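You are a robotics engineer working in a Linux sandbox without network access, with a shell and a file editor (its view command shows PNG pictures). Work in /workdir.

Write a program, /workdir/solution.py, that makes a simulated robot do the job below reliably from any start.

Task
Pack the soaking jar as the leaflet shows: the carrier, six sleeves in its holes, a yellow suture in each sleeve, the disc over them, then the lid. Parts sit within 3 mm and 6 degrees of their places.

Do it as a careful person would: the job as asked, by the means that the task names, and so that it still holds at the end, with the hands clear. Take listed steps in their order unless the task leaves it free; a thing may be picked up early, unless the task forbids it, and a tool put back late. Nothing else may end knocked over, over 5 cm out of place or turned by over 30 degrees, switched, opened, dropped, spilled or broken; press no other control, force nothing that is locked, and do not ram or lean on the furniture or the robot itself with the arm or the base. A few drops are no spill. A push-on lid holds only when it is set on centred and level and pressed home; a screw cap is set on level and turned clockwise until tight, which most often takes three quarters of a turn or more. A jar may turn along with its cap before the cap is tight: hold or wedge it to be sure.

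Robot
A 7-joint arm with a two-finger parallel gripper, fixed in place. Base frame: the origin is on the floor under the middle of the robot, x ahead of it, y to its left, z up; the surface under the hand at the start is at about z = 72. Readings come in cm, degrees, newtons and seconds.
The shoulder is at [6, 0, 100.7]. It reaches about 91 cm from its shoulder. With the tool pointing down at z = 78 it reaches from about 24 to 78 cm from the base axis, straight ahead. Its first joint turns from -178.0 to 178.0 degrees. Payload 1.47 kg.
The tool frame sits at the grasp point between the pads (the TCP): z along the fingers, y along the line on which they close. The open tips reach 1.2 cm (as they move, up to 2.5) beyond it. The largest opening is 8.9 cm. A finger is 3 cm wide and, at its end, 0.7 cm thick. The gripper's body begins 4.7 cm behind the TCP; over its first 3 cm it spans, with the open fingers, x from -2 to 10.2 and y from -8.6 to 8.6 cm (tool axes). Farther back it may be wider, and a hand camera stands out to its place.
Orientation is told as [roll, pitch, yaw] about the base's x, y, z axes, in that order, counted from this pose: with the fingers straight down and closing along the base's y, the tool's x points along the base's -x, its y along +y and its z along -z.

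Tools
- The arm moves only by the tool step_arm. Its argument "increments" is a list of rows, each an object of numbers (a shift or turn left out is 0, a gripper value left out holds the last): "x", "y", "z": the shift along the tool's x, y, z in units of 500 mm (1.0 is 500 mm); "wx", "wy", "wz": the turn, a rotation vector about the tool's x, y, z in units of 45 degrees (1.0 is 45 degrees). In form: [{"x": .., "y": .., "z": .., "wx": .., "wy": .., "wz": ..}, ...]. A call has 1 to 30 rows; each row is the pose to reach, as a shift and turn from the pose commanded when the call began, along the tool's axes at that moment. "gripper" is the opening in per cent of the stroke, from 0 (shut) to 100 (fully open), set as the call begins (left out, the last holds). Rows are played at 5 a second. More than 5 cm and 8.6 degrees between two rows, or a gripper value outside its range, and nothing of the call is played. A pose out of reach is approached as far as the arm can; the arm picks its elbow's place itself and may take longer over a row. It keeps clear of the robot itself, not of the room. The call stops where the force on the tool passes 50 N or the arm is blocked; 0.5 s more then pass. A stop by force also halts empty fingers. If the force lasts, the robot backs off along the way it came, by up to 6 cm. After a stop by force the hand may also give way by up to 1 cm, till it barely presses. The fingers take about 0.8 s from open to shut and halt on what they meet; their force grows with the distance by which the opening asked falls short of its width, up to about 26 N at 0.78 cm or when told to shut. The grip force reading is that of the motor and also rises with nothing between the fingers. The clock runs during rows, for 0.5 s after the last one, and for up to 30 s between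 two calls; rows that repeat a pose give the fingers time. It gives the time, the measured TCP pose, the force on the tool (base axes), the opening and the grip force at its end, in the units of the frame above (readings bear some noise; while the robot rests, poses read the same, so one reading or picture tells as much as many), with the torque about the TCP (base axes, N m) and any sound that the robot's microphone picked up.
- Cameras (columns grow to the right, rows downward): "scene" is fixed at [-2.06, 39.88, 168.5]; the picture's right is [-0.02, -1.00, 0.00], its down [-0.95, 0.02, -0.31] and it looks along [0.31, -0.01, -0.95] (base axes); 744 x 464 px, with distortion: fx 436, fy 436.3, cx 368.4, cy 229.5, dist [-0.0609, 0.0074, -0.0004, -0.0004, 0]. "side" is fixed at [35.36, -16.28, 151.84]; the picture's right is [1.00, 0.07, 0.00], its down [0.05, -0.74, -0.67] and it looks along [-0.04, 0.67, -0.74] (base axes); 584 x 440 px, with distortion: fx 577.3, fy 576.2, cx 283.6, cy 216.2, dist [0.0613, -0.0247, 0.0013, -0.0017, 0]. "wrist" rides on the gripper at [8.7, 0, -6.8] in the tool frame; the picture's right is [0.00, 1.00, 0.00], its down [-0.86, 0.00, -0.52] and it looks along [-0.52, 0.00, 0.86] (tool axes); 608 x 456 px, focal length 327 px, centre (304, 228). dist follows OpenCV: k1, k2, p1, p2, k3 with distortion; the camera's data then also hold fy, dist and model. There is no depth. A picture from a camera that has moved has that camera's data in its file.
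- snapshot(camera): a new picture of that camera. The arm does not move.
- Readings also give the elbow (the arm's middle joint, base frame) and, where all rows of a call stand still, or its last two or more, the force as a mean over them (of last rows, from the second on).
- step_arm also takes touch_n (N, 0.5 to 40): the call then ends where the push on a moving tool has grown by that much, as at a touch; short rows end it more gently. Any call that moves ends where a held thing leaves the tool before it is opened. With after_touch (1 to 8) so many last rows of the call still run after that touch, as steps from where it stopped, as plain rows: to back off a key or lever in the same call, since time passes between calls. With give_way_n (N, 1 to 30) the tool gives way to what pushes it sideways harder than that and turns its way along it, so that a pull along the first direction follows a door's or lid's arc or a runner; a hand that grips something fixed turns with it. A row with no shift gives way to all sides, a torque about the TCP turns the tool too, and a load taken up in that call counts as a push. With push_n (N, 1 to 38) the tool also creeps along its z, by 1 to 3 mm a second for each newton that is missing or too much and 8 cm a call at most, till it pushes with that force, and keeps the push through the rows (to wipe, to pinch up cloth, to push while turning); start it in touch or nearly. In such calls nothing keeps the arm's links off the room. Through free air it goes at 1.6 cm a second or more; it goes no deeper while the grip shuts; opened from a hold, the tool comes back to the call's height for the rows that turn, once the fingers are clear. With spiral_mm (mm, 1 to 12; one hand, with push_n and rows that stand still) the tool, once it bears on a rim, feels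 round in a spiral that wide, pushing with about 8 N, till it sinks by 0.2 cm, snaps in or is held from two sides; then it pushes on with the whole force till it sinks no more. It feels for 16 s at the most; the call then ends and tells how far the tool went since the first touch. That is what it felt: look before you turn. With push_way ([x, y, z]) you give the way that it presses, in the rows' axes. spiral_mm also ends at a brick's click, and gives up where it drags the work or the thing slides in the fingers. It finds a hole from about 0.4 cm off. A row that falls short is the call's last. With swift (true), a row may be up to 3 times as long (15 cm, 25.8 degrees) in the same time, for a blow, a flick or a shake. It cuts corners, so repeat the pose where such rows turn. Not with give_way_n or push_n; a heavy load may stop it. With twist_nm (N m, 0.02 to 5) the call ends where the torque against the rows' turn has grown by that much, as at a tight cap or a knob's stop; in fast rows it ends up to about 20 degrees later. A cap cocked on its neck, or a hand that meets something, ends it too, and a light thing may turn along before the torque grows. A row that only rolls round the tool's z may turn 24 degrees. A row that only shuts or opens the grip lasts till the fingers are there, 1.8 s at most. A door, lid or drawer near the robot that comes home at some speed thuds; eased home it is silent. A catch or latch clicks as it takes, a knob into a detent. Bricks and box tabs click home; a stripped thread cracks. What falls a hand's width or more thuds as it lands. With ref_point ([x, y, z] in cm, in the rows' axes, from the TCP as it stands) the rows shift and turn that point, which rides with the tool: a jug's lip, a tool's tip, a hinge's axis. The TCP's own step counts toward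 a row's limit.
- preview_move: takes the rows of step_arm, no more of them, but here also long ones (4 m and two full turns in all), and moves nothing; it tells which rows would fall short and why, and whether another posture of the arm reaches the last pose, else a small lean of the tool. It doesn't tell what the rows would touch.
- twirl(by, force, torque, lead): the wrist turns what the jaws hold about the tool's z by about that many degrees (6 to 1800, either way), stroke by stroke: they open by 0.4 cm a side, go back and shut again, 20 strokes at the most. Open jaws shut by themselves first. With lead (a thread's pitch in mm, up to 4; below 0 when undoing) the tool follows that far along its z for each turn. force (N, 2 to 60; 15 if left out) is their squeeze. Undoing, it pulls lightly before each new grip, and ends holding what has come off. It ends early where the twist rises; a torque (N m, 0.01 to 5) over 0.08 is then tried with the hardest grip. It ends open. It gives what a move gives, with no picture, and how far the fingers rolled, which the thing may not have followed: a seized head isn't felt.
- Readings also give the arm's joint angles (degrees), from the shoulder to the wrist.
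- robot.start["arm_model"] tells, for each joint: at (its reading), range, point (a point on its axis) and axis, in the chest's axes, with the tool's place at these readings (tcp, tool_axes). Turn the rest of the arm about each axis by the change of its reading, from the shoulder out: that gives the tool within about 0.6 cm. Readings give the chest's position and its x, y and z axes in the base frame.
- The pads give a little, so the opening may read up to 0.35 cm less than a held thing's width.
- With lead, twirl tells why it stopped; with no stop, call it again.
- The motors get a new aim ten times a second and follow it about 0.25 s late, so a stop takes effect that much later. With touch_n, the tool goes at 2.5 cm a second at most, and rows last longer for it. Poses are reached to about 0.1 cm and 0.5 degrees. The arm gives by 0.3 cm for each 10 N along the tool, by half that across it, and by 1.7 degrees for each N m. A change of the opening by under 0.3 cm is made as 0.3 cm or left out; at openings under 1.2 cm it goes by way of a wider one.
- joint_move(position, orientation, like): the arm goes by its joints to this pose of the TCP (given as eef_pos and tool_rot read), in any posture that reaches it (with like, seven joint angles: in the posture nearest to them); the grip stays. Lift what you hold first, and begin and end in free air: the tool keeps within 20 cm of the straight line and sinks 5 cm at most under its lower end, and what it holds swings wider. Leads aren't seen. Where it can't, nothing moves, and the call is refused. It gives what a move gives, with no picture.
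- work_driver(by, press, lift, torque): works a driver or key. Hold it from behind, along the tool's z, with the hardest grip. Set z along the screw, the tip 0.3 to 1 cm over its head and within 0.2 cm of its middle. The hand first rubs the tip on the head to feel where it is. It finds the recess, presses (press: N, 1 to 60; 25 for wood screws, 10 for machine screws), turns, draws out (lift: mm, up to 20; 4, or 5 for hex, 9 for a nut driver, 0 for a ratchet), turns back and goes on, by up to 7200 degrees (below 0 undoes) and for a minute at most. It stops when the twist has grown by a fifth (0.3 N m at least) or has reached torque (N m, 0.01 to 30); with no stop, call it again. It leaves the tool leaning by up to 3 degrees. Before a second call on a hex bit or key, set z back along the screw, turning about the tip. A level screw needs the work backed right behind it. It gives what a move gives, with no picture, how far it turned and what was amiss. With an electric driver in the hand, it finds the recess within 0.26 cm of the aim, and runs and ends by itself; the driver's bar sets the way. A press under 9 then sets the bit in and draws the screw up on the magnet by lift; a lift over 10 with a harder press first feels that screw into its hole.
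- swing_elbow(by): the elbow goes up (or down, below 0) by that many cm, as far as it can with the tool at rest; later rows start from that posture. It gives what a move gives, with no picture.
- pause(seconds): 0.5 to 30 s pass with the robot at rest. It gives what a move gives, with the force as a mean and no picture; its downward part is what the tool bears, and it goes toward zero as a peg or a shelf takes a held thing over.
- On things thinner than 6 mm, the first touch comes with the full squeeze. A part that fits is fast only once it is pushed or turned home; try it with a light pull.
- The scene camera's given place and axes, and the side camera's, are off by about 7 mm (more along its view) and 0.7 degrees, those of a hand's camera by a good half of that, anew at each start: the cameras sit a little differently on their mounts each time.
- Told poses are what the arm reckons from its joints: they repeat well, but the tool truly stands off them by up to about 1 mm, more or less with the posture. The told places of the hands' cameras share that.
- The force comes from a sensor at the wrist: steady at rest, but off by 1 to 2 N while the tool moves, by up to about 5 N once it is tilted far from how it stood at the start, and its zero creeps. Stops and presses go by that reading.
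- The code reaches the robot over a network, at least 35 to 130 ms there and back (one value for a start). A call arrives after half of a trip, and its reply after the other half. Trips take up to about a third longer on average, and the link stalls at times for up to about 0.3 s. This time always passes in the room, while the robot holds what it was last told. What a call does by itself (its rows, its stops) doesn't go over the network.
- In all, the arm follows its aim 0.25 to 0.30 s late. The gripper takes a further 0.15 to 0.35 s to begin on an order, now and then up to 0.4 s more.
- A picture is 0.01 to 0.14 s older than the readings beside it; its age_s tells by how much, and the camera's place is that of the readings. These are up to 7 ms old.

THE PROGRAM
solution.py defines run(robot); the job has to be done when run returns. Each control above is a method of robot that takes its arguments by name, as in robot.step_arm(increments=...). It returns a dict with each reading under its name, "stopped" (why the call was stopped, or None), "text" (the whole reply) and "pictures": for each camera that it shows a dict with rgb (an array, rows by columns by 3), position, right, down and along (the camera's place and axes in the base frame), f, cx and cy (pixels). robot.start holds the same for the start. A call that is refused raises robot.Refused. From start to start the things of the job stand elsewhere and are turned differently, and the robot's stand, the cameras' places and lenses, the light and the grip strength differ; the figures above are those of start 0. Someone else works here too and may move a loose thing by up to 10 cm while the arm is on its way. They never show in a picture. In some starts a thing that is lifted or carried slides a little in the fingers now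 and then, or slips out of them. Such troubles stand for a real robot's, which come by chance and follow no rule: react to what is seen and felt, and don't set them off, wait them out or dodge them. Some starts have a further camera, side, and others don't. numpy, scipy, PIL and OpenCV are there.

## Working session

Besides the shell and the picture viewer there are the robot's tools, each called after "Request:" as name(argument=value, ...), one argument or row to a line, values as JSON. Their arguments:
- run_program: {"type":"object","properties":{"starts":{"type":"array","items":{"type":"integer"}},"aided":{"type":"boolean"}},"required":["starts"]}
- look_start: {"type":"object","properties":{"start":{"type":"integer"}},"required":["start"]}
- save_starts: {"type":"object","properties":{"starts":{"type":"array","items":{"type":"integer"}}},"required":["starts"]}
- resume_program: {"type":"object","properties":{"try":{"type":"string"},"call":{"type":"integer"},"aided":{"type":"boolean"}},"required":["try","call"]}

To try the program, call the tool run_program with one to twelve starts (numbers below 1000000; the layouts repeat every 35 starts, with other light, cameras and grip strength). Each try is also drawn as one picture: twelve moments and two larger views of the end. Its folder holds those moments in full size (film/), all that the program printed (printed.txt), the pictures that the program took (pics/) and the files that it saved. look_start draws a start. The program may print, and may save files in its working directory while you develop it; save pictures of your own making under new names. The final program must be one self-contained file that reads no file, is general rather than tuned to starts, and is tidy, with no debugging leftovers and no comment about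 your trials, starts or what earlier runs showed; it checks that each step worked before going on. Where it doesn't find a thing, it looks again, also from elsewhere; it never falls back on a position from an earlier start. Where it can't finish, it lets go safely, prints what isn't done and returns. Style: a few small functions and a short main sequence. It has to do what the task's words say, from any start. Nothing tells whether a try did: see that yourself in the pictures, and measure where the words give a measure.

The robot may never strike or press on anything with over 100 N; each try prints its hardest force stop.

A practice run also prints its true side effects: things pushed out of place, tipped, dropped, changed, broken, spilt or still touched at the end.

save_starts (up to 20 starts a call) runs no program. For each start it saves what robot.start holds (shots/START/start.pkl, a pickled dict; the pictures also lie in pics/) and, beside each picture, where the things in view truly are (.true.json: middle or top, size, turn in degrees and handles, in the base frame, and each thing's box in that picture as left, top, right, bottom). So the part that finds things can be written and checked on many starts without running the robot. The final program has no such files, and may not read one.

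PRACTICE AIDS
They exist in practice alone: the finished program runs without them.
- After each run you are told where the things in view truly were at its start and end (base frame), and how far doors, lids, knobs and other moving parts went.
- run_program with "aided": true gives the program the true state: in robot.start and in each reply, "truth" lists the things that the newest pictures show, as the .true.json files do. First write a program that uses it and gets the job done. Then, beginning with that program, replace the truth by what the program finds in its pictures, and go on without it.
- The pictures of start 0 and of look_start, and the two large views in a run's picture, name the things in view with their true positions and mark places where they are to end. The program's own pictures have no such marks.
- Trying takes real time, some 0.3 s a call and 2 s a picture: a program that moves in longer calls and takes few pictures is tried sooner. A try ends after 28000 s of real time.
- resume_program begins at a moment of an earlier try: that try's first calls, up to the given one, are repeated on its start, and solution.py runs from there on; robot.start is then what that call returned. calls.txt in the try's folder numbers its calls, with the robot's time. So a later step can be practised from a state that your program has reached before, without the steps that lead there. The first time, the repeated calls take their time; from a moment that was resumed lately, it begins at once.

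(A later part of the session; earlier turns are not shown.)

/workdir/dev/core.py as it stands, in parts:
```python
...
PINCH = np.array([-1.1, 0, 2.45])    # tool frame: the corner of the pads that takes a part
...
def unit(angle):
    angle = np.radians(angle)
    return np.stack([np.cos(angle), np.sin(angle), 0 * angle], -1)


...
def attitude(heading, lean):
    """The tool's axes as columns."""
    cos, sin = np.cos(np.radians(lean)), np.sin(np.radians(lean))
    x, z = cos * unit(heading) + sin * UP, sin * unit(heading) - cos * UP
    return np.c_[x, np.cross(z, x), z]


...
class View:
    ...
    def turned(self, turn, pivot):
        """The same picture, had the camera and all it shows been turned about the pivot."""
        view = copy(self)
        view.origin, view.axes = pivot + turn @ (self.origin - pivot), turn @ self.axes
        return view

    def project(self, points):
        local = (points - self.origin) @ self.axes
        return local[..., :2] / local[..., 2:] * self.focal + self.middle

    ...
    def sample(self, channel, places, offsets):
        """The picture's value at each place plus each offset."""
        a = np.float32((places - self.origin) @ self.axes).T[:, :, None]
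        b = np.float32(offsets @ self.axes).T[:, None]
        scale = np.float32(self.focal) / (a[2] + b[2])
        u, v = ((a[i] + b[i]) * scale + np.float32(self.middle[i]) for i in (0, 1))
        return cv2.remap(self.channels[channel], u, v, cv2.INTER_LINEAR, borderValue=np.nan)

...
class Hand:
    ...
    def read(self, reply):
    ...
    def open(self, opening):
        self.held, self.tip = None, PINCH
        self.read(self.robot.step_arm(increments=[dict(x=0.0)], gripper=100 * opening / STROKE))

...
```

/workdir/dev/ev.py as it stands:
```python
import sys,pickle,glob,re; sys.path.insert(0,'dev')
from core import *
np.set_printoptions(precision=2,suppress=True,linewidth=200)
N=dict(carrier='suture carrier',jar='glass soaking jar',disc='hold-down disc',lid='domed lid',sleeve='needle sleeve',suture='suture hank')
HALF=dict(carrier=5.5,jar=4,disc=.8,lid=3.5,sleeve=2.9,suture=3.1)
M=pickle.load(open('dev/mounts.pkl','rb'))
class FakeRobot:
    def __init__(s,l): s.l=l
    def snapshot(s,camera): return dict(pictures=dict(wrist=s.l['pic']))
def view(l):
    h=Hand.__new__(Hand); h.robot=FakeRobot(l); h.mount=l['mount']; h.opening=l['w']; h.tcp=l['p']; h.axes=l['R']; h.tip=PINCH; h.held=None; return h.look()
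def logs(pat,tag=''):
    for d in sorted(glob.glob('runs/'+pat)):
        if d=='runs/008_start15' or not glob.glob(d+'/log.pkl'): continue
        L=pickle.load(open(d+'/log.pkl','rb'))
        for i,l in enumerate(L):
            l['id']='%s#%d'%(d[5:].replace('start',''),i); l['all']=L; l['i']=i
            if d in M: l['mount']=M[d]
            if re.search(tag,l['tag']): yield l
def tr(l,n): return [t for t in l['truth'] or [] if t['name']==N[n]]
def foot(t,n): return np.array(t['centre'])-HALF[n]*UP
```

Request:
run_program(
  starts=[56,57,58,59,60,61,62,63,64,65,66,67],
)

```text
start 56: the program ran to its end; ended at 732 s after 373 calls; force stops 0; side effects: none; picture: runs/031_start56/film.png
truly, at the start (base frame, cm): suture carrier middle [28.2, 38.4, 77.5], turned 33.0 degrees; needle sleeve middle [5.6, 50.3, 75.5], turned -38.0 degrees; needle sleeve middle [8.0, 48.4, 75.5], turned -38.0 degrees; needle sleeve middle [10.4, 46.6, 75.5], turned -38.0 degrees; needle sleeve middle [12.7, 44.8, 75.5], turned -38.0 degrees; needle sleeve middle [15.1, 42.9, 75.5], turned -38.0 degrees; needle sleeve middle [17.5, 41.1, 75.5], turned -38.0 degrees; suture hank middle [31.9, 24.9, 75.7], turned -43.0 degrees; suture hank middle [34.0, 22.8, 75.7], turned -43.0 degrees; suture hank middle [36.2, 20.8, 75.7], turned -43.0 degrees; suture hank middle [38.4, 18.7, 75.7], turned -43.0 degrees; suture hank middle [40.6, 16.7, 75.7], turned -43.0 degrees; suture hank middle [42.8, 14.6, 75.7], turned -43.0 degrees; hold-down disc middle [25.2, 62.3, 72.8], turned 62.0 degrees; glass soaking jar middle [35.0, 50.2, 76.0], turned 49.0 degrees; domed lid middle [53.4, 32.3, 75.5], turned 57.0 degrees
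truly, at the end (base frame, cm): suture carrier middle [34.9, 50.1, 78.1], turned 172.0 degrees; needle sleeve middle [33.1, 47.8, 76.0], turned 150.0 degrees; needle sleeve middle [32.1, 50.5, 76.0], turned 101.0 degrees; needle sleeve middle [36.1, 47.4, 76.0], turned -74.0 degrees; needle sleeve middle [33.8, 52.8, 76.0], turned 60.0 degrees; needle sleeve middle [36.7, 52.4, 76.0], turned -75.0 degrees; needle sleeve middle [37.8, 49.7, 76.0], turned 134.0 degrees; suture hank middle [36.1, 47.4, 76.4], turned 46.0 degrees; suture hank middle [33.8, 52.8, 76.4], turned 163.0 degrees; suture hank middle [37.8, 49.7, 76.4], turned 61.0 degrees; suture hank middle [36.7, 52.4, 76.4], turned 31.0 degrees; suture hank middle [32.1, 50.5, 76.4], turned -49.0 degrees; suture hank middle [33.2, 47.8, 76.5], turned -91.0 degrees; hold-down disc middle [34.9, 50.1, 80.8], turned 50.0 degrees; glass soaking jar middle [35.0, 50.2, 76.0], turned 49.0 degrees; domed lid middle [35.0, 50.2, 82.7], turned 47.0 degrees
The suture slipped out of the fingers.

start 57: the program ran to its end; ended at 679 s after 351 calls; force stops 0; side effects: none; picture: runs/031_start57/film.png
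truly, at the start (base frame, cm): suture carrier middle [22.8, 46.4, 77.5], turned -68.0 degrees; needle sleeve middle [1.5, 68.4, 75.5], turned -52.0 degrees; needle sleeve middle [3.3, 66.1, 75.5], turned -52.0 degrees; needle sleeve middle [5.2, 63.7, 75.5], turned -52.0 degrees; needle sleeve middle [7.0, 61.3, 75.5], turned -52.0 degrees; needle sleeve middle [8.9, 59.0, 75.5], turned -52.0 degrees; needle sleeve middle [10.7, 56.6, 75.5], turned -52.0 degrees; suture hank middle [35.1, 42.8, 75.7], turned -67.0 degrees; suture hank middle [36.3, 40.0, 75.7], turned -67.0 degrees; suture hank middle [37.5, 37.3, 75.7], turned -67.0 degrees; suture hank middle [38.7, 34.5, 75.7], turned -67.0 degrees; suture hank middle [39.9, 31.7, 75.7], turned -67.0 degrees; suture hank middle [41.0, 29.0, 75.7], turned -67.0 degrees; hold-down disc middle [24.7, 76.1, 72.8], turned -169.0 degrees; glass soaking jar middle [29.7, 60.8, 76.0], turned 13.0 degrees; domed lid middle [46.0, 48.5, 75.5], turned 165.0 degrees
truly, at the end (base frame, cm): suture carrier middle [29.7, 60.9, 78.1], turned -151.0 degrees; needle sleeve middle [27.2, 59.5, 76.0], turned 47.0 degrees; needle sleeve middle [29.7, 58.0, 76.0], turned 141.0 degrees; needle sleeve middle [27.2, 62.4, 76.0], turned 44.0 degrees; needle sleeve middle [32.2, 59.4, 76.0], turned -173.0 degrees; needle sleeve middle [29.7, 63.8, 76.0], turned -37.0 degrees; needle sleeve middle [32.2, 62.3, 76.0], turned -131.0 degrees; suture hank middle [29.7, 63.8, 76.4], turned -81.0 degrees; suture hank middle [27.2, 59.5, 76.4], turned 19.0 degrees; suture hank middle [32.1, 62.4, 76.5], turned -41.0 degrees; suture hank middle [29.6, 58.0, 76.4], turned 95.0 degrees; suture hank middle [27.3, 62.4, 76.4], turned 132.0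 degrees; suture hank middle [32.1, 59.4, 76.4], turned 144.0 degrees; hold-down disc middle [29.6, 60.8, 80.8], turned -158.0 degrees; glass soaking jar middle [29.7, 60.8, 76.0], turned 13.0 degrees; domed lid middle [29.6, 60.8, 82.7], turned 165.0 degrees

start 58: the program ran to its end; ended at 658 s after 333 calls; force stops 0; side effects: none; picture: runs/031_start58/film.png
truly, at the start (base frame, cm): suture carrier middle [30.7, 45.5, 77.5], turned -44.0 degrees; needle sleeve middle [8.8, 61.0, 75.5], turned -46.0 degrees; needle sleeve middle [10.9, 58.8, 75.5], turned -46.0 degrees; needle sleeve middle [13.0, 56.7, 75.5], turned -46.0 degrees; needle sleeve middle [15.1, 54.5, 75.5], turned -46.0 degrees; needle sleeve middle [17.1, 52.3, 75.5], turned -46.0 degrees; needle sleeve middle [19.2, 50.2, 75.5], turned -46.0 degrees; suture hank middle [40.4, 33.9, 75.7], turned -52.0 degrees; suture hank middle [42.3, 31.6, 75.7], turned -52.0 degrees; suture hank middle [44.1, 29.2, 75.7], turned -52.0 degrees; suture hank middle [46.0, 26.8, 75.7], turned -52.0 degrees; suture hank middle [47.8, 24.5, 75.7], turned -52.0 degrees; suture hank middle [49.7, 22.1, 75.7], turned -52.0 degrees; hold-down disc middle [20.1, 74.2, 72.8], turned 79.0 degrees; glass soaking jar middle [27.4, 63.0, 76.0], turned 128.0 degrees; domed lid middle [49.9, 48.8, 75.5], turned 137.0 degrees
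truly, at the end (base frame, cm): suture carrier middle [27.3, 63.0, 78.1], turned -94.0 degrees; needle sleeve middle [27.1, 60.1, 76.0], turned -56.0 degrees; needle sleeve middle [24.9, 64.6, 76.0], turned 57.0 degrees; needle sleeve middle [24.7, 61.7, 76.0], turned 18.0 degrees; needle sleeve middle [29.9, 64.3, 76.0], turned -72.0 degrees; needle sleeve middle [29.7, 61.4, 76.0], turned -94.0 degrees; needle sleeve middle [27.5, 65.8, 76.0], turned 18.0 degrees; suture hank middle [27.5, 65.9, 76.4], turned -74.0 degrees; suture hank middle [29.8, 64.3, 76.4], turned -130.0 degrees; suture hank middle [24.7, 61.7, 76.5], turned 18.0 degrees; suture hank middle [29.7, 61.4, 76.4], turned -106.0 degrees; suture hank middle [27.0, 60.1, 76.4], turned 150.0 degrees; suture hank middle [24.9, 64.7, 76.4], turned 103.0 degrees; hold-down disc middle [27.3, 63.1, 80.8], turned 91.0 degrees; glass soaking jar middle [27.4, 63.1, 76.0], turned 128.0 degrees; domed lid middle [27.3, 63.2, 82.7], turned 160.0 degrees

start 59: the program ran to its end; ended at 650 s after 359 calls; force stops 0; side effects: none; picture: runs/031_start59/film.png
truly, at the start (base frame, cm): suture carrier middle [32.9, 51.2, 77.5], turned -29.0 degrees; needle sleeve middle [10.8, 72.9, 75.5], turned -26.0 degrees; needle sleeve middle [13.5, 71.6, 75.5], turned -26.0 degrees; needle sleeve middle [16.2, 70.3, 75.5], turned -26.0 degrees; needle sleeve middle [18.9, 69.0, 75.5], turned -26.0 degrees; needle sleeve middle [21.6, 67.7, 75.5], turned -26.0 degrees; needle sleeve middle [24.3, 66.3, 75.5], turned -26.0 degrees; suture hank middle [38.4, 40.5, 75.7], turned -46.0 degrees; suture hank middle [40.4, 38.4, 75.7], turned -46.0 degrees; suture hank middle [42.5, 36.2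, 75.7], turned -46.0 degrees; suture hank middle [44.6, 34.0, 75.7], turned -46.0 degrees; suture hank middle [46.6, 31.8, 75.7], turned -46.0 degrees; suture hank middle [48.7, 29.7, 75.7], turned -46.0 degrees; hold-down disc middle [33.9, 76.4, 72.8], turned 77.0 degrees; glass soaking jar middle [45.0, 64.9, 76.0], turned -147.0 degrees; domed lid middle [52.1, 47.2, 75.5], turned -144.0 degrees
truly, at the end (base frame, cm): suture carrier middle [44.9, 64.9, 78.1], turned -54.0 degrees; needle sleeve middle [47.8, 65.1, 76.0], turned -77.0 degrees; needle sleeve middle [46.1, 67.6, 76.0], turned -25.0 degrees; needle sleeve middle [43.2, 67.2, 76.0], turned -34.0 degrees; needle sleeve middle [43.7, 62.2, 76.0], turned -77.0 degrees; needle sleeve middle [42.0, 64.6, 76.0], turned -122.0 degrees; needle sleeve middle [46.6, 62.6, 76.0], turned -32.0 degrees; suture hank middle [43.6, 62.2, 76.4], turned -91.0 degrees; suture hank middle [43.2, 67.2, 76.4], turned 23.0 degrees; suture hank middle [47.8, 65.1, 76.4], turned -14.0 degrees; suture hank middle [46.1, 67.5, 76.4], turned -115.0 degrees; suture hank middle [46.6, 62.6, 76.4], turned 91.0 degrees; suture hank middle [42.0, 64.6, 76.4], turned -95.0 degrees; hold-down disc middle [44.9, 65.0, 80.8], turned 56.0 degrees; glass soaking jar middle [44.9, 65.0, 76.0], turned -146.0 degrees; domed lid middle [44.9, 65.0, 82.7], turned -131.0 degrees
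The carrier slipped out of the fingers.

start 60: the program ran to its end; ended at 696 s after 359 calls; force stops 0; side effects: none; picture: runs/031_start60/film.png
truly, at the start (base frame, cm): suture carrier middle [24.9, 36.1, 77.5], turned 57.0 degrees; needle sleeve middle [7.4, 52.5, 75.5], turned -18.0 degrees; needle sleeve middle [10.3, 51.6, 75.5], turned -18.0 degrees; needle sleeve middle [13.1, 50.6, 75.5], turned -18.0 degrees; needle sleeve middle [16.0, 49.7, 75.5], turned -18.0 degrees; needle sleeve middle [18.8, 48.7, 75.5], turned -18.0 degrees; needle sleeve middle [21.7, 47.8, 75.5], turned -18.0 degrees; suture hank middle [34.7, 25.1, 75.7], turned -24.0 degrees; suture hank middle [37.4, 23.9, 75.7], turned -24.0 degrees; suture hank middle [40.1, 22.6, 75.7], turned -24.0 degrees; suture hank middle [42.8, 21.4, 75.7], turned -24.0 degrees; suture hank middle [45.6, 20.1, 75.7], turned -24.0 degrees; suture hank middle [48.3, 18.9, 75.7], turned -24.0 degrees; hold-down disc middle [23.3, 65.7, 72.8], turned -121.0 degrees; glass soaking jar middle [36.6, 49.0, 76.0], turned -117.0 degrees; domed lid middle [50.0, 31.9, 75.5], turned 48.0 degrees
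truly, at the end (base frame, cm): suture carrier middle [36.6, 49.0, 78.1], turned -58.0 degrees; needle sleeve middle [35.2, 46.4, 76.0], turned -80.0 degrees; needle sleeve middle [33.7, 48.9, 76.0], turned 100.0 degrees; needle sleeve middle [38.1, 46.5, 76.0], turned -80.0 degrees; needle sleeve middle [35.1, 51.5, 76.0], turned 55.0 degrees; needle sleeve middle [39.5, 49.1, 76.0], turned -14.0 degrees; needle sleeve middle [38.0, 51.5, 76.0], turned 55.0 degrees; suture hank middle [38.1, 46.5, 76.4], turned 117.0 degrees; suture hank middle [35.3, 46.4, 76.4], turned 74.0 degrees; suture hank middle [33.7, 48.8, 76.5], turned -143.0 degrees; suture hank middle [35.1, 51.5, 76.4], turned 175.0 degrees; suture hank middle [39.6, 49.1, 76.4], turned 82.0 degrees; suture hank middle [38.0, 51.6, 76.4], turned 114.0 degrees; hold-down disc middle [36.7, 48.9, 80.8], turned -129.0 degrees; glass soaking jar middle [36.6, 49.0, 76.0], turned -117.0 degrees; domed lid middle [36.7, 49.1, 82.7], turned 30.0 degrees

start 61: the program ran to its end; ended at 692 s after 367 calls; force stops 0; side effects: none; picture: runs/031_start61/film.png
truly, at the start (base frame, cm): suture carrier middle [29.6, 41.2, 77.5], turned 32.0 degrees; needle sleeve middle [9.7, 56.9, 75.5], turned -42.0 degrees; needle sleeve middle [12.0, 54.9, 75.5], turned -42.0 degrees; needle sleeve middle [14.2, 52.9, 75.5], turned -42.0 degrees; needle sleeve middle [16.4, 50.9, 75.5], turned -42.0 degrees; needle sleeve middle [18.7, 48.9, 75.5], turned -42.0 degrees; needle sleeve middle [20.9, 46.9, 75.5], turned -42.0 degrees; suture hank middle [40.8, 35.9, 75.7], turned -70.0 degrees; suture hank middle [41.8, 33.1, 75.7], turned -70.0 degrees; suture hank middle [42.8, 30.3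, 75.7], turned -70.0 degrees; suture hank middle [43.8, 27.5, 75.7], turned -70.0 degrees; suture hank middle [44.9, 24.6, 75.7], turned -70.0 degrees; suture hank middle [45.9, 21.8, 75.7], turned -70.0 degrees; hold-down disc middle [22.4, 61.1, 72.8], turned 37.0 degrees; glass soaking jar middle [43.3, 50.6, 76.0], turned 27.0 degrees; domed lid middle [60.2, 36.6, 75.5], turned 16.0 degrees
truly, at the end (base frame, cm): suture carrier middle [43.4, 50.6, 78.1], turned -69.0 degrees; needle sleeve middle [41.6, 48.4, 76.0], turned -131.0 degrees; needle sleeve middle [44.5, 47.9, 76.0], turned -110.0 degrees; needle sleeve middle [40.5, 51.1, 76.0], turned 88.0 degrees; needle sleeve middle [46.3, 50.1, 76.0], turned -54.0 degrees; needle sleeve middle [42.4, 53.3, 76.0], turned 43.0 degrees; needle sleeve middle [45.3, 52.8, 76.0], turned -2.0 degrees; suture hank middle [42.5, 53.3, 76.4], turned -76.0 degrees; suture hank middle [46.2, 50.1, 76.4], turned 179.0 degrees; suture hank middle [45.3, 52.8, 76.4], turned -128.0 degrees; suture hank middle [41.6, 48.4, 76.4], turned -7.0 degrees; suture hank middle [40.6, 51.1, 76.4], turned 75.0 degrees; suture hank middle [44.4, 47.9, 76.4], turned 104.0 degrees; hold-down disc middle [43.5, 50.6, 80.8], turned -20.0 degrees; glass soaking jar middle [43.3, 50.6, 76.0], turned 27.0 degrees; domed lid middle [43.4, 50.6, 82.7], turned 36.0 degrees

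start 62: the program ran to its end; ended at 818 s after 446 calls; force stops 0; side effects: none; picture: runs/031_start62/film.png
truly, at the start (base frame, cm): suture carrier middle [30.5, 46.0, 77.5], turned -114.0 degrees; needle sleeve middle [10.7, 73.8, 75.5], turned -30.0 degrees; needle sleeve middle [13.3, 72.3, 75.5], turned -30.0 degrees; needle sleeve middle [15.9, 70.8, 75.5], turned -30.0 degrees; needle sleeve middle [18.5, 69.2, 75.5], turned -30.0 degrees; needle sleeve middle [21.1, 67.7, 75.5], turned -30.0 degrees; needle sleeve middle [23.7, 66.2, 75.5], turned -30.0 degrees; suture hank middle [38.8, 38.4, 75.7], turned -28.0 degrees; suture hank middle [41.4, 37.0, 75.7], turned -28.0 degrees; suture hank middle [44.1, 35.6, 75.7], turned -28.0 degrees; suture hank middle [46.7, 34.2, 75.7], turned -28.0 degrees; suture hank middle [49.4, 32.8, 75.7], turned -28.0 degrees; suture hank middle [52.0, 31.4, 75.7], turned -28.0 degrees; hold-down disc middle [36.0, 74.9, 72.8], turned 170.0 degrees; glass soaking jar middle [42.9, 57.5, 76.0], turned -74.0 degrees; domed lid middle [63.0, 50.2, 75.5], turned 64.0 degrees
truly, at the end (base frame, cm): suture carrier middle [43.1, 57.3, 78.1], turned -170.0 degrees; needle sleeve middle [46.0, 57.8, 76.0], turned -92.0 degrees; needle sleeve middle [44.2, 60.0, 76.0], turned -13.0 degrees; needle sleeve middle [41.3, 59.5, 76.0], turned -54.0 degrees; needle sleeve middle [42.2, 54.6, 76.0], turned -56.0 degrees; needle sleeve middle [45.0, 55.1, 76.0], turned 167.0 degrees; needle sleeve middle [40.3, 56.8, 76.0], turned 32.0 degrees; suture hank middle [38.2, 57.6, 75.7], turned 64.0 degrees; suture hank middle [40.3, 56.8, 76.5], turned 44.0 degrees; suture hank middle [45.0, 55.1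, 76.4], turned -26.0 degrees; suture hank middle [46.0, 57.8, 76.4], turned -84.0 degrees; suture hank middle [44.2, 60.0, 76.4], turned 0.0 degrees; suture hank middle [41.3, 59.6, 76.4], turned 0.0 degrees; hold-down disc middle [36.0, 74.9, 72.8], turned 170.0 degrees; glass soaking jar middle [43.0, 57.5, 76.0], turned -73.0 degrees; domed lid middle [63.0, 50.2, 75.5], turned 64.0 degrees
The suture slipped out of the fingers.
Stopped: cannot find or grip the suture. Not done: suture, disc, lid.

start 63: the program ran to its end; ended at 663 s after 327 calls; force stops 0; side effects: none; picture: runs/031_start63/film.png
truly, at the start (base frame, cm): suture carrier middle [32.0, 36.1, 77.5], turned -66.0 degrees; needle sleeve middle [11.7, 54.5, 75.5], turned -49.0 degrees; needle sleeve middle [13.6, 52.3, 75.5], turned -49.0 degrees; needle sleeve middle [15.6, 50.0, 75.5], turned -49.0 degrees; needle sleeve middle [17.6, 47.8, 75.5], turned -49.0 degrees; needle sleeve middle [19.6, 45.5, 75.5], turned -49.0 degrees; needle sleeve middle [21.6, 43.3, 75.5], turned -49.0 degrees; suture hank middle [40.2, 24.4, 75.7], turned -27.0 degrees; suture hank middle [42.9, 23.0, 75.7], turned -27.0 degrees; suture hank middle [45.6, 21.7, 75.7], turned -27.0 degrees; suture hank middle [48.3, 20.3, 75.7], turned -27.0 degrees; suture hank middle [51.0, 19.0, 75.7], turned -27.0 degrees; hold-down disc middle [37.4, 58.2, 72.8], turned 163.0 degrees; glass soaking jar middle [48.5, 48.0, 76.0], turned 172.0 degrees; domed lid middle [61.5, 31.2, 75.5], turned -155.0 degrees; sleeve block middle [16.6, 48.9, 73.4], turned -49.0 degrees
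truly, at the end (base frame, cm): suture carrier middle [48.5, 48.0, 78.1], turned 173.0 degrees; needle sleeve middle [45.6, 48.4, 76.0], turned -8.0 degrees; needle sleeve middle [51.4, 47.7, 76.0], turned -57.0 degrees; needle sleeve middle [46.8, 45.7, 76.0], turned 106.0 degrees; needle sleeve middle [47.4, 50.7, 76.0], turned 52.0 degrees; needle sleeve middle [50.3, 50.4, 76.0], turned -29.0 degrees; needle sleeve middle [49.7, 45.4, 76.0], turned -63.0 degrees; suture hank middle [49.6, 45.4, 76.4], turned 115.0 degrees; suture hank middle [46.8, 45.7, 76.4], turned 63.0 degrees; suture hank middle [51.4, 47.7, 76.5], turned 56.0 degrees; hold-down disc middle [48.6, 48.0, 80.8], turned 125.0 degrees; glass soaking jar middle [48.5, 48.0, 76.0], turned 172.0 degrees; domed lid middle [48.6, 47.9, 82.7], turned -156.0 degrees; hank block middle [46.9, 21.0, 73.4], turned -26.0 degrees; leaflet middle [57.5, 72.1, 85.3], turned -57.0 degrees; sleeve block middle [16.6, 48.8, 73.4], turned -49.0 degrees

start 64: the program ran to its end; ended at 610 s after 326 calls; force stops 0; side effects: none; picture: runs/031_start64/film.png
truly, at the start (base frame, cm): suture carrier middle [35.7, 47.8, 77.5], turned 30.0 degrees; needle sleeve middle [14.8, 63.4, 75.5], turned -32.0 degrees; needle sleeve middle [17.3, 61.8, 75.5], turned -32.0 degrees; needle sleeve middle [19.9, 60.2, 75.5], turned -32.0 degrees; needle sleeve middle [22.4, 58.7, 75.5], turned -32.0 degrees; needle sleeve middle [25.0, 57.1, 75.5], turned -32.0 degrees; needle sleeve middle [27.5, 55.5, 75.5], turned -32.0 degrees; suture hank middle [46.8, 35.5, 75.7], turned -42.0 degrees; suture hank middle [49.0, 33.5, 75.7], turned -42.0 degrees; suture hank middle [51.2, 31.5, 75.7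], turned -42.0 degrees; suture hank middle [53.5, 29.5, 75.7], turned -42.0 degrees; suture hank middle [55.7, 27.5, 75.7], turned -42.0 degrees; suture hank middle [57.9, 25.5, 75.7], turned -42.0 degrees; hold-down disc middle [41.9, 68.2, 72.8], turned -133.0 degrees; glass soaking jar middle [51.7, 60.0, 76.0], turned 12.0 degrees; domed lid middle [63.1, 41.6, 75.5], turned -110.0 degrees
truly, at the end (base frame, cm): suture carrier middle [51.8, 60.0, 78.1], turned -5.0 degrees; needle sleeve middle [50.1, 57.6, 76.0], turned -8.0 degrees; needle sleeve middle [48.9, 60.3, 76.0], turned -151.0 degrees; needle sleeve middle [53.4, 62.3, 76.0], turned -28.0 degrees; needle sleeve middle [50.6, 62.6, 76.0], turned -46.0 degrees; needle sleeve middle [54.7, 59.7, 76.0], turned -65.0 degrees; needle sleeve middle [53.0, 57.4, 76.0], turned -28.0 degrees; suture hank middle [50.1, 57.7, 76.4], turned -55.0 degrees; suture hank middle [53.0, 57.4, 76.4], turned -7.0 degrees; suture hank middle [54.6, 59.7, 76.4], turned -11.0 degrees; suture hank middle [53.4, 62.3, 76.4], turned -16.0 degrees; suture hank middle [50.5, 62.6, 76.4], turned -38.0 degrees; suture hank middle [48.9, 60.2, 76.4], turned -101.0 degrees; hold-down disc middle [51.7, 60.0, 80.8], turned -143.0 degrees; glass soaking jar middle [51.7, 60.0, 76.0], turned 12.0 degrees; domed lid middle [51.7, 60.1, 82.7], turned -93.0 degrees

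start 65: the program ran to its end; ended at 663 s after 362 calls; force stops 0; side effects: none; picture: runs/031_start65/film.png
truly, at the start (base frame, cm): suture carrier middle [34.6, 51.8, 77.5], turned 42.0 degrees; needle sleeve middle [12.3, 67.3, 75.5], turned -53.0 degrees; needle sleeve middle [14.1, 64.9, 75.5], turned -53.0 degrees; needle sleeve middle [15.9, 62.5, 75.5], turned -53.0 degrees; needle sleeve middle [17.7, 60.1, 75.5], turned -53.0 degrees; needle sleeve middle [19.5, 57.7, 75.5], turned -53.0 degrees; needle sleeve middle [21.3, 55.3, 75.5], turned -53.0 degrees; suture hank middle [39.9, 40.4, 75.7], turned -51.0 degrees; suture hank middle [41.8, 38.1, 75.7], turned -51.0 degrees; suture hank middle [43.7, 35.7, 75.7], turned -51.0 degrees; suture hank middle [45.5, 33.4, 75.7], turned -51.0 degrees; suture hank middle [47.4, 31.1, 75.7], turned -51.0 degrees; suture hank middle [49.3, 28.8, 75.7], turned -51.0 degrees; hold-down disc middle [24.9, 74.3, 72.8], turned -66.0 degrees; glass soaking jar middle [41.6, 65.4, 76.0], turned 143.0 degrees; domed lid middle [53.9, 52.9, 75.5], turned 48.0 degrees
truly, at the end (base frame, cm): suture carrier middle [41.6, 65.4, 78.1], turned 20.0 degrees; needle sleeve middle [42.1, 68.3, 76.0], turned -94.0 degrees; needle sleeve middle [39.4, 67.3, 76.0], turned -16.0 degrees; needle sleeve middle [43.8, 63.6, 76.0], turned -54.0 degrees; needle sleeve middle [41.1, 62.6, 76.0], turned -61.0 degrees; needle sleeve middle [38.9, 64.4, 76.0], turned -143.0 degrees; needle sleeve middle [44.3, 66.4, 76.0], turned -21.0 degrees; suture hank middle [38.9, 64.4, 76.4], turned -35.0 degrees; suture hank middle [41.1, 62.6, 76.4], turned -43.0 degrees; suture hank middle [43.9, 63.6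, 76.4], turned -49.0 degrees; suture hank middle [42.1, 68.3, 76.4], turned -6.0 degrees; suture hank middle [44.3, 66.4, 76.4], turned -87.0 degrees; suture hank middle [39.4, 67.3, 76.4], turned -13.0 degrees; hold-down disc middle [41.7, 65.4, 80.8], turned -82.0 degrees; glass soaking jar middle [41.6, 65.4, 76.0], turned 143.0 degrees; domed lid middle [41.8, 65.4, 82.7], turned 62.0 degrees

start 66: the program ran to its end; ended at 689 s after 349 calls; force stops 0; side effects: none; picture: runs/031_start66/film.png
truly, at the start (base frame, cm): suture carrier middle [21.8, 48.1, 77.5], turned -31.0 degrees; needle sleeve middle [-0.4, 64.1, 75.5], turned -38.0 degrees; needle sleeve middle [2.0, 62.2, 75.5], turned -38.0 degrees; needle sleeve middle [4.3, 60.4, 75.5], turned -38.0 degrees; needle sleeve middle [6.7, 58.6, 75.5], turned -38.0 degrees; needle sleeve middle [9.1, 56.8, 75.5], turned -38.0 degrees; needle sleeve middle [11.5, 54.9, 75.5], turned -38.0 degrees; suture hank middle [29.6, 37.0, 75.7], turned -42.0 degrees; suture hank middle [31.9, 35.0, 75.7], turned -42.0 degrees; suture hank middle [34.1, 33.0, 75.7], turned -42.0 degrees; suture hank middle [36.3, 31.0, 75.7], turned -42.0 degrees; suture hank middle [38.6, 28.9, 75.7], turned -42.0 degrees; suture hank middle [40.8, 26.9, 75.7], turned -42.0 degrees; hold-down disc middle [22.5, 75.5, 72.8], turned 156.0 degrees; glass soaking jar middle [37.5, 55.9, 76.0], turned -97.0 degrees; domed lid middle [49.3, 39.5, 75.5], turned -146.0 degrees
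truly, at the end (base frame, cm): suture carrier middle [37.6, 55.8, 78.1], turned -109.0 degrees; needle sleeve middle [40.4, 56.4, 76.0], turned -132.0 degrees; needle sleeve middle [39.4, 53.6, 76.0], turned -174.0 degrees; needle sleeve middle [35.6, 58.0, 76.0], turned 41.0 degrees; needle sleeve middle [36.6, 53.1, 76.0], turned 123.0 degrees; needle sleeve middle [38.5, 58.6, 76.0], turned -9.0 degrees; needle sleeve middle [34.7, 55.3, 76.0], turned 23.0 degrees; suture hank middle [38.5, 58.6, 76.4], turned -143.0 degrees; suture hank middle [36.6, 53.2, 76.4], turned 75.0 degrees; suture hank middle [40.4, 56.3, 76.4], turned -142.0 degrees; suture hank middle [35.7, 58.0, 76.4], turned -88.0 degrees; suture hank middle [39.4, 53.7, 76.4], turned 128.0 degrees; suture hank middle [34.7, 55.2, 76.4], turned -160.0 degrees; hold-down disc middle [37.6, 55.8, 80.8], turned 140.0 degrees; glass soaking jar middle [37.5, 55.9, 76.0], turned -97.0 degrees; domed lid middle [37.6, 55.9, 82.7], turned -163.0 degrees

start 67: the program ran to its end; ended at 597 s after 314 calls; force stops 0; side effects: none; picture: runs/031_start67/film.png
truly, at the start (base frame, cm): suture carrier middle [33.5, 49.3, 77.5], turned -23.0 degrees; needle sleeve middle [18.7, 73.3, 75.5], turned -53.0 degrees; needle sleeve middle [20.5, 70.9, 75.5], turned -53.0 degrees; needle sleeve middle [22.3, 68.5, 75.5], turned -53.0 degrees; needle sleeve middle [24.1, 66.0, 75.5], turned -53.0 degrees; needle sleeve middle [25.9, 63.6, 75.5], turned -53.0 degrees; needle sleeve middle [27.7, 61.2, 75.5], turned -53.0 degrees; suture hank middle [43.4, 40.4, 75.7], turned -60.0 degrees; suture hank middle [44.9, 37.8, 75.7], turned -60.0 degrees; suture hank middle [46.4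, 35.3, 75.7], turned -60.0 degrees; suture hank middle [47.9, 32.7, 75.7], turned -60.0 degrees; suture hank middle [49.4, 30.1, 75.7], turned -60.0 degrees; suture hank middle [51.0, 27.5, 75.7], turned -60.0 degrees; hold-down disc middle [35.9, 68.4, 72.8], turned 35.0 degrees; glass soaking jar middle [48.5, 60.6, 76.0], turned 98.0 degrees; domed lid middle [60.3, 41.4, 75.5], turned -142.0 degrees
truly, at the end (base frame, cm): suture carrier middle [48.6, 60.7, 78.1], turned -58.0 degrees; needle sleeve middle [49.9, 63.3, 76.0], turned -82.0 degrees; needle sleeve middle [50.1, 58.2, 76.0], turned -34.0 degrees; needle sleeve middle [47.2, 58.1, 76.0], turned -81.0 degrees; needle sleeve middle [45.7, 60.6, 76.0], turned -126.0 degrees; needle sleeve middle [47.0, 63.2, 76.0], turned -32.0 degrees; needle sleeve middle [51.4, 60.8, 76.0], turned -81.0 degrees; suture hank middle [45.6, 60.6, 76.4], turned -125.0 degrees; suture hank middle [47.0, 63.1, 76.5], turned 29.0 degrees; suture hank middle [50.0, 63.3, 76.5], turned -12.0 degrees; suture hank middle [51.4, 60.7, 76.5], turned -125.0 degrees; suture hank middle [47.2, 58.1, 76.4], turned -71.0 degrees; suture hank middle [50.1, 58.3, 76.4], turned 0.0 degrees; hold-down disc middle [48.6, 60.7, 80.8], turned 23.0 degrees; glass soaking jar middle [48.5, 60.6, 76.0], turned 98.0 degrees; domed lid middle [48.6, 60.7, 82.7], turned -125.0 degrees
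```

```bash
cd /workdir; ls runs/031_start62/pics | grep png | tr '\n' ' '; echo; awk '{printf "%s:%s%s ",$1,$2,($4=="snapshot"?"S":($4=="joint_move"?"J":""))}' runs/031_start62/calls.txt | cut -c1300-3600
```

```text
000_scene.png 000_side.png 000_wrist.png 004_wrist.png 006_wrist.png 008_wrist.png 011_wrist.png 013_wrist.png 016_wrist.png 018_wrist.png 021_wrist.png 023_wrist.png 026_wrist.png 032_wrist.png 035_wrist.png 037_wrist.png 039_wrist.png 043_wrist.png 046_wrist.png 048_wrist.png 050_wrist.png 053_wrist.png 056_wrist.png 068_wrist.png 078_wrist.png 081_wrist.png 090_wrist.png 099_wrist.png 101_wrist.png 112_wrist.png 122_wrist.png 125_wrist.png 136_wrist.png 146_wrist.png 149_wrist.png 158_wrist.png 168_wrist.png 170_wrist.png 179_wrist.png 187_wrist.png 189_wrist.png 200_wrist.png 219_wrist.png 221_wrist.png 232_wrist.png 242_wrist.png 244_wrist.png 255_wrist.png 264_wrist.png 266_wrist.png 275_wrist.png 283_wrist.png 285_wrist.png 293_wrist.png 302_wrist.png 304_wrist.png 315_wrist.png 317_wrist.png 326_wrist.png 379_wrist.png 413_wrist.png 415_wrist.png 424_wrist.png 431_wrist.png 434_wrist.png 436_wrist.png 439_wrist.png 442_wrist.png 444_wrist.png 447_wrist.png 450_wrist.png 452_wrist.png 454_wrist.png 456_wrist.png 458_wrist.png 460_wrist.png 462_wrist.png 465_wrist.png 469_wrist.png 471_wrist.png 473_wrist.png 475_wrist.png 477_wrist.png 480_wrist.png 482_wrist.png 484_wrist.png 486_wrist.png 488_wrist.png 490_wrist.png 492_wrist.png 494_wrist.png 
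 143:279.2 144:280.6 145:283.8 146:285.6 147:286.8 148:289.2 149:291.9 150:292.0S 151:294.3 152:298.4 153:300.8 154:302.3 155:303.9 156:305.5 157:305.5S 158:309.1 159:309.2S 160:310.6 161:312.0 162:315.1 163:316.8 164:318.0 165:319.2 166:320.6 167:322.9 168:325.7 169:325.8S 170:327.8 171:331.9 172:333.1 173:334.9 174:336.1 175:337.3 176:338.4 177:339.6 178:341.2 179:342.4 180:343.6 181:344.8 182:347.1 183:348.3 184:349.9 185:351.2 186:351.3S 187:354.7 188:354.9S 189:356.3 190:357.7 191:360.9 192:362.7 193:363.9 194:365.0 195:366.2 196:368.6 197:371.0 198:371.0S 199:373.4 200:376.3 201:377.5 202:378.7 203:382.9 204:384.0 205:385.6 206:387.2 207:387.2S 208:390.7 209:390.8S 210:392.8 211:394.2 212:397.3 213:399.1 214:400.3 215:401.5 216:402.9 217:405.3 218:408.0 219:408.1S 220:410.3 221:413.3 222:414.4 223:415.6 224:419.8 225:421.0 226:422.6 227:424.1 228:424.2S 229:428.2 230:428.2S 231:430.0 232:431.4 233:434.5 234:436.3 235:437.5 236:439.9 237:442.2 238:442.3S 239:444.9 240:447.8 241:452.0 242:453.2 243:454.8 244:456.3 245:456.4S 246:461.7 247:461.8S 248:464.0 249:465.3 250:468.4 251:470.2 252:471.6 253:473.9 254:476.5 255:476.6S 256:478.9 257:481.9 258:483.1 259:487.3 260:488.5 261:490.0 262:491.6 263:491.6S 264:497.2 265:497.2S 266:499.3 267:500.6 268:503.7 269:505.5 270:506.6 271:507.8 272:509.2 273:510.5 274:512.5 275:512.5S 276:516.1 277:516.1S 278:518.3 279:519.9 280:522.9 281:524.7 282:525.9 283:527.1 284:529.7 285:531.6 286:531.7S 287:534.5 288:537.4 289:539.1 290:540.3 291:541.4 292:542.6 293:543.8 294:547.3 295:548.7 296:549.9 297:551.6 298:552.8 299:553.9 300:557.5 301:558.9 302:560.0 303:563.7 304:565.0 305:566.3 306:567.4 307:571.1 308:572.5 309:573.6 310:577.3 311:578.7 312:579.8 313:583.5 314:584.9 315:586.3 316:587.4 317:588.6 318:592.3 319:593.7 320:595.0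 321:598.7 322:600.0 323:601.5 324:605.1 325:606.4 326:607.8 327:609.0 328:610.1 329:613.8 330:615.2 331:616.6 332:620.2 333:621.6 334:623.2 335:624.8 336:624.8S 337:627.4 338:630.4 339:634.1 340:635.4 341:636.6 342:640.3 343:641.7 344:642.9 345:646.5 346:648.0 347:649.1 348:653.0 349:654.5 350:655.7 351:659.5 352:661.0 353:662.2 354:663.4 355:667.1 356:668.7 357:669.8 358:671.0 359:674.7 360:676.2 361:677.4 362:678.6 363:679.8 364:684.0 365:685.5 366:687.0 367:688.8 368:688.8S 369:692.6 370:692
```

```bash
cd /workdir; python3 - <<'E'
import cv2,numpy as np
d='runs/031_start62/pics/'
ims=[cv2.imread(d+'%03d_wrist.png'%i) for i in (304,315,317,326,379,413)]
cv2.imwrite('dev/m.png',np.vstack([np.hstack(ims[:3]),np.hstack(ims[3:])]))
E
cat runs/031_start62/pics/326_wrist.json; head -5 runs/031_start62/calls.txt
```

```text
{"position": [43.44, 57.48, 101.5], "right": [0.7291, 0.6844, -0.0023], "down": [0.671, -0.7141, 0.1999], "along": [0.1351, -0.1473, -0.9798], "f": 326.7, "cx": 304.0, "cy": 228.0, "age_s": 0.037}1 1.4 s joint_move
2 6.0 s step_arm
3 6.1 s snapshot
4 8.5 s step_arm
5 8.5 s snapshot
```

View /workdir/dev/m.png

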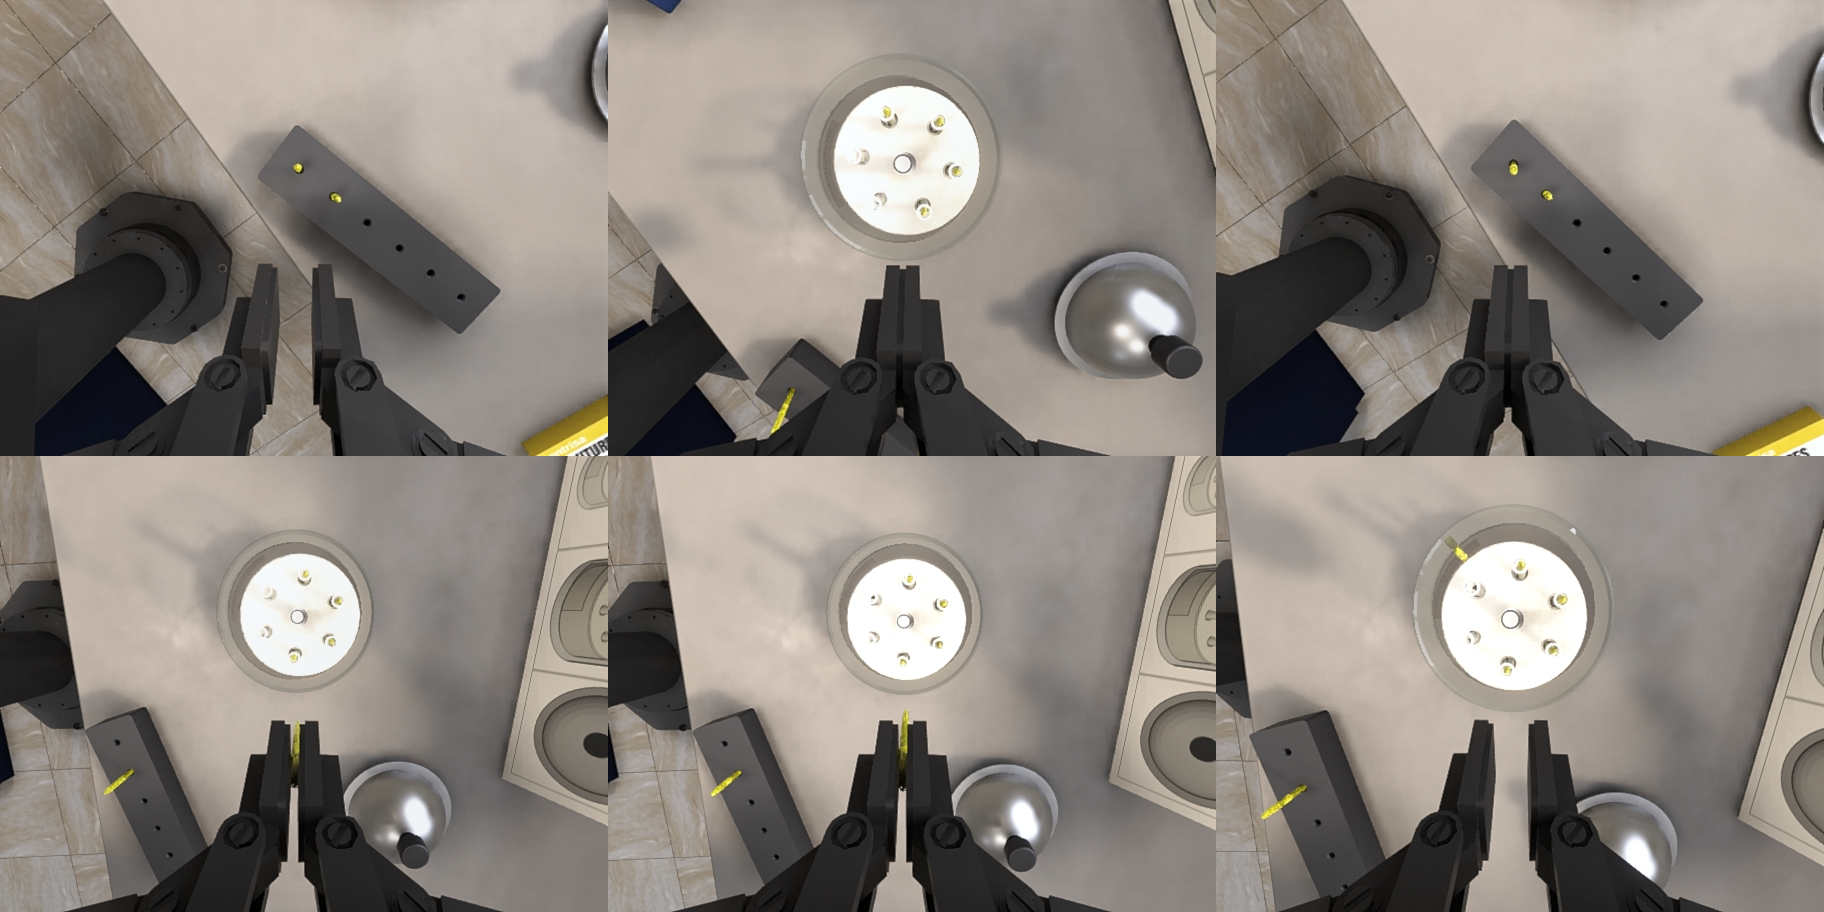

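```bash
cd /workdir; cat > dev/t36.py <<'E'
exec(open('dev/ev.py').read())
rows=[];ims=[]
for pat in ('028*','023*','022*','021*','020*'):
  for l in logs(pat,'held suture'):
    v=view(l); at=l['p']+l['R']@l['tip']; h=l['h']
    d=(l['tip']-PINCH); up=np.degrees(np.arctan2(-d[0],d[2]))
    axes=attitude(h,up); T=axes@l['R'].T; v=v.turned(T,at)
    ahead=np.arange(-1.6,1.6,0.03); places=at+ahead[:,None]*unit(h)
    y=np.nan_to_num(v.sample('yellow',places,np.outer(np.arange(-.15,.16,.05),unit(h+90)))).max(1)
    t=[t for t in tr(l,'suture') if np.linalg.norm(np.array(t['centre'])-at)<5]
    tru=np.nan;tilt=np.nan
    if t:
        c=T@(np.array(t[0]['centre'])-at); tru=c@unit(h)*4.9/1.8
    i=l['i']; ev=[n for n in l['notes'] if n[0]=='EVENT blocked']
    e=[ahead[np.flatnonzero(y>th).max()] if (y>th).any() else np.nan for th in (6,15,y.max()/2)]
    rows.append((up,y.max(),*e,tru,len(ev)))
    x,yy=v.project(at).astype(int); im=l['pic']['rgb'][yy-30:yy+30,x-15:x+15].copy(); im[30,:4]=(255,0,0); ims.append(im)
r=np.array(rows); np.save('dev/su.npy',r); print(len(r))
for lo,hi in ((10,19),(19,23),(23,29),(29,35),(35,50)):
    s=r[(r[:,0]>=lo)&(r[:,0]<hi)]
    if len(s): print(lo,hi,len(s),'ymax',np.percentile(s[:,1],[0,10,50]),'e6',np.nanpercentile(s[:,2],[0,10,50,90,100]),'ehalf',np.nanpercentile(s[:,4],[0,10,50,90,100]),'true',np.nanpercentile(s[:,5],[0,10,50,90,100]))
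print(r[r[:,6]>0])
k=np.argsort(r[:,0])[::max(1,len(r)//80)][:80]
m=np.vstack([np.hstack([ims[i] for i in k[j:j+20]]) for j in range(0,80,20)])
cv2.imwrite('dev/m.png',cv2.resize(m,None,fx=2.5,fy=2.5,interpolation=cv2.INTER_NEAREST)[...,::-1])
E
python3 dev/t36.py 2>&1 | grep -v Warn
```

```text
209
10 19 40 ymax [ 0.   28.42 53.27] e6 [-1.39 -0.33 -0.22 -0.07  0.05] ehalf [-1.42 -0.41 -0.31 -0.18 -0.1 ] true [-0.6  -0.46 -0.17  0.08  0.36]
19 23 122 ymax [ 0.   33.91 56.01] e6 [-1.09 -0.34 -0.16  0.08  0.26] ehalf [-1.42 -0.43 -0.25 -0.06  0.17] true [-1.39 -0.34 -0.08  0.32  0.57]
23 29 11 ymax [28.16 33.07 48.82] e6 [-0.79 -0.25 -0.19 -0.07 -0.04] ehalf [-0.85 -0.34 -0.28 -0.1  -0.1 ] true [-0.9  -0.43 -0.1   0.01  0.02]
29 35 5 ymax [12.29 26.88 48.96] e6 [-0.37 -0.24  0.08  0.32  0.44] ehalf [-0.37 -0.26  0.02  0.23  0.35] true [-0.25 -0.19  0.03  0.31  0.48]
35 50 31 ymax [ 0.    0.   17.12] e6 [-0.52 -0.24 -0.1   0.05  0.26] ehalf [-0.28 -0.25 -0.13 -0.01  0.2 ] true [-0.47 -0.3  -0.09  0.17  0.55]
[[21.39 56.43  0.26  0.23  0.17  0.33  2.  ]
 [21.36 44.65  0.14 -0.04 -0.31  0.17  2.  ]
 [22.05 35.26  0.14  0.08  0.08  0.18  2.  ]
 [21.08 50.77 -0.4  -0.43 -0.46 -0.23  1.  ]
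 [18.55 43.24  0.05 -0.07 -0.13 -0.21  2.  ]
 [20.67 40.05  0.14  0.05 -0.01  0.47  2.  ]
 [33.6  72.57  0.44  0.41  0.35  0.48  1.  ]
 [21.17 49.7  -0.4  -0.46 -0.49 -0.12  1.  ]
 [20.75 67.07 -0.22 -0.25 -0.31 -0.41 13.  ]
 [20.75 56.4  -0.67 -0.7  -0.76 -0.86 13.  ]
 [20.75 55.22 -1.09 -1.12 -1.15 -1.39 21.  ]
 [18.66 44.32 -0.31 -0.34 -0.37 -0.49  1.  ]
 [21.42 49.97  0.08 -0.07 -0.28  0.57  2.  ]
 [20.87 21.44 -0.49 -0.61 -0.55 -0.49  1.  ]
 [18.71 27.15 -0.61 -0.82 -0.76 -0.6   1.  ]
 [23.53 55.44 -0.16 -0.19 -0.22 -0.25 13.  ]
 [23.53 42.21 -0.79 -0.82 -0.85 -0.9  11.  ]
 [21.15 45.06 -0.16 -0.19 -0.22 -0.1  12.  ]
 [20.91 56.43 -0.19 -0.22 -0.25 -0.14  1.  ]
 [20.53 42.19 -0.37 -0.4  -0.43 -0.2   1.  ]]
```

View /workdir/dev/m.png

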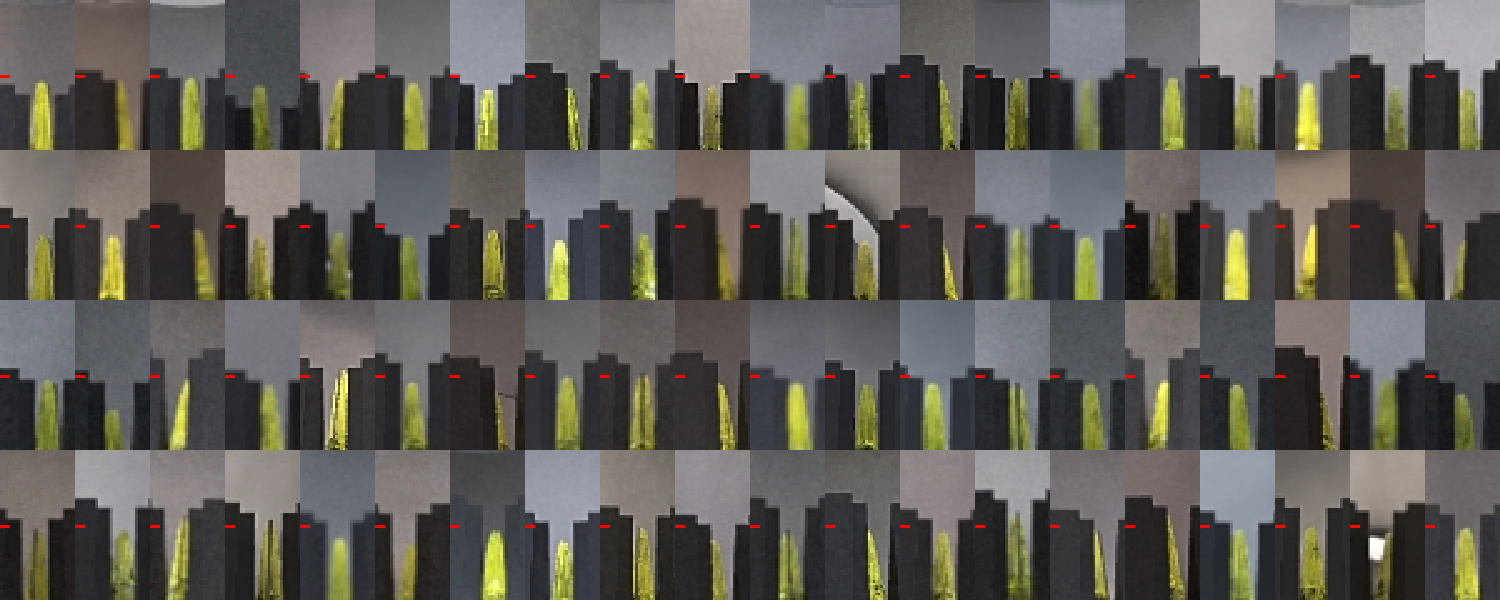

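```bash
cd /workdir; python3 - <<'E'
import cv2,numpy as np
d='runs/031_start62/pics/'
def c(i,x,y,r=40,k=5): return cv2.resize(cv2.imread(d+'%03d_wrist.png'%i)[y-r:y+r,x-r:x+r],(400,400),interpolation=cv2.INTER_CUBIC)
a=[c(304,312,180),c(317,312,180),c(293,297,275,25),c(326,297,275,25)]
b=[c(379,297,275,25),c(326,285,155),c(379,285,155),c(413,280,145,50)]
cv2.imwrite('dev/m.png',np.vstack([np.hstack(a),np.hstack(b)]))
E
```

```text
(no output)
```

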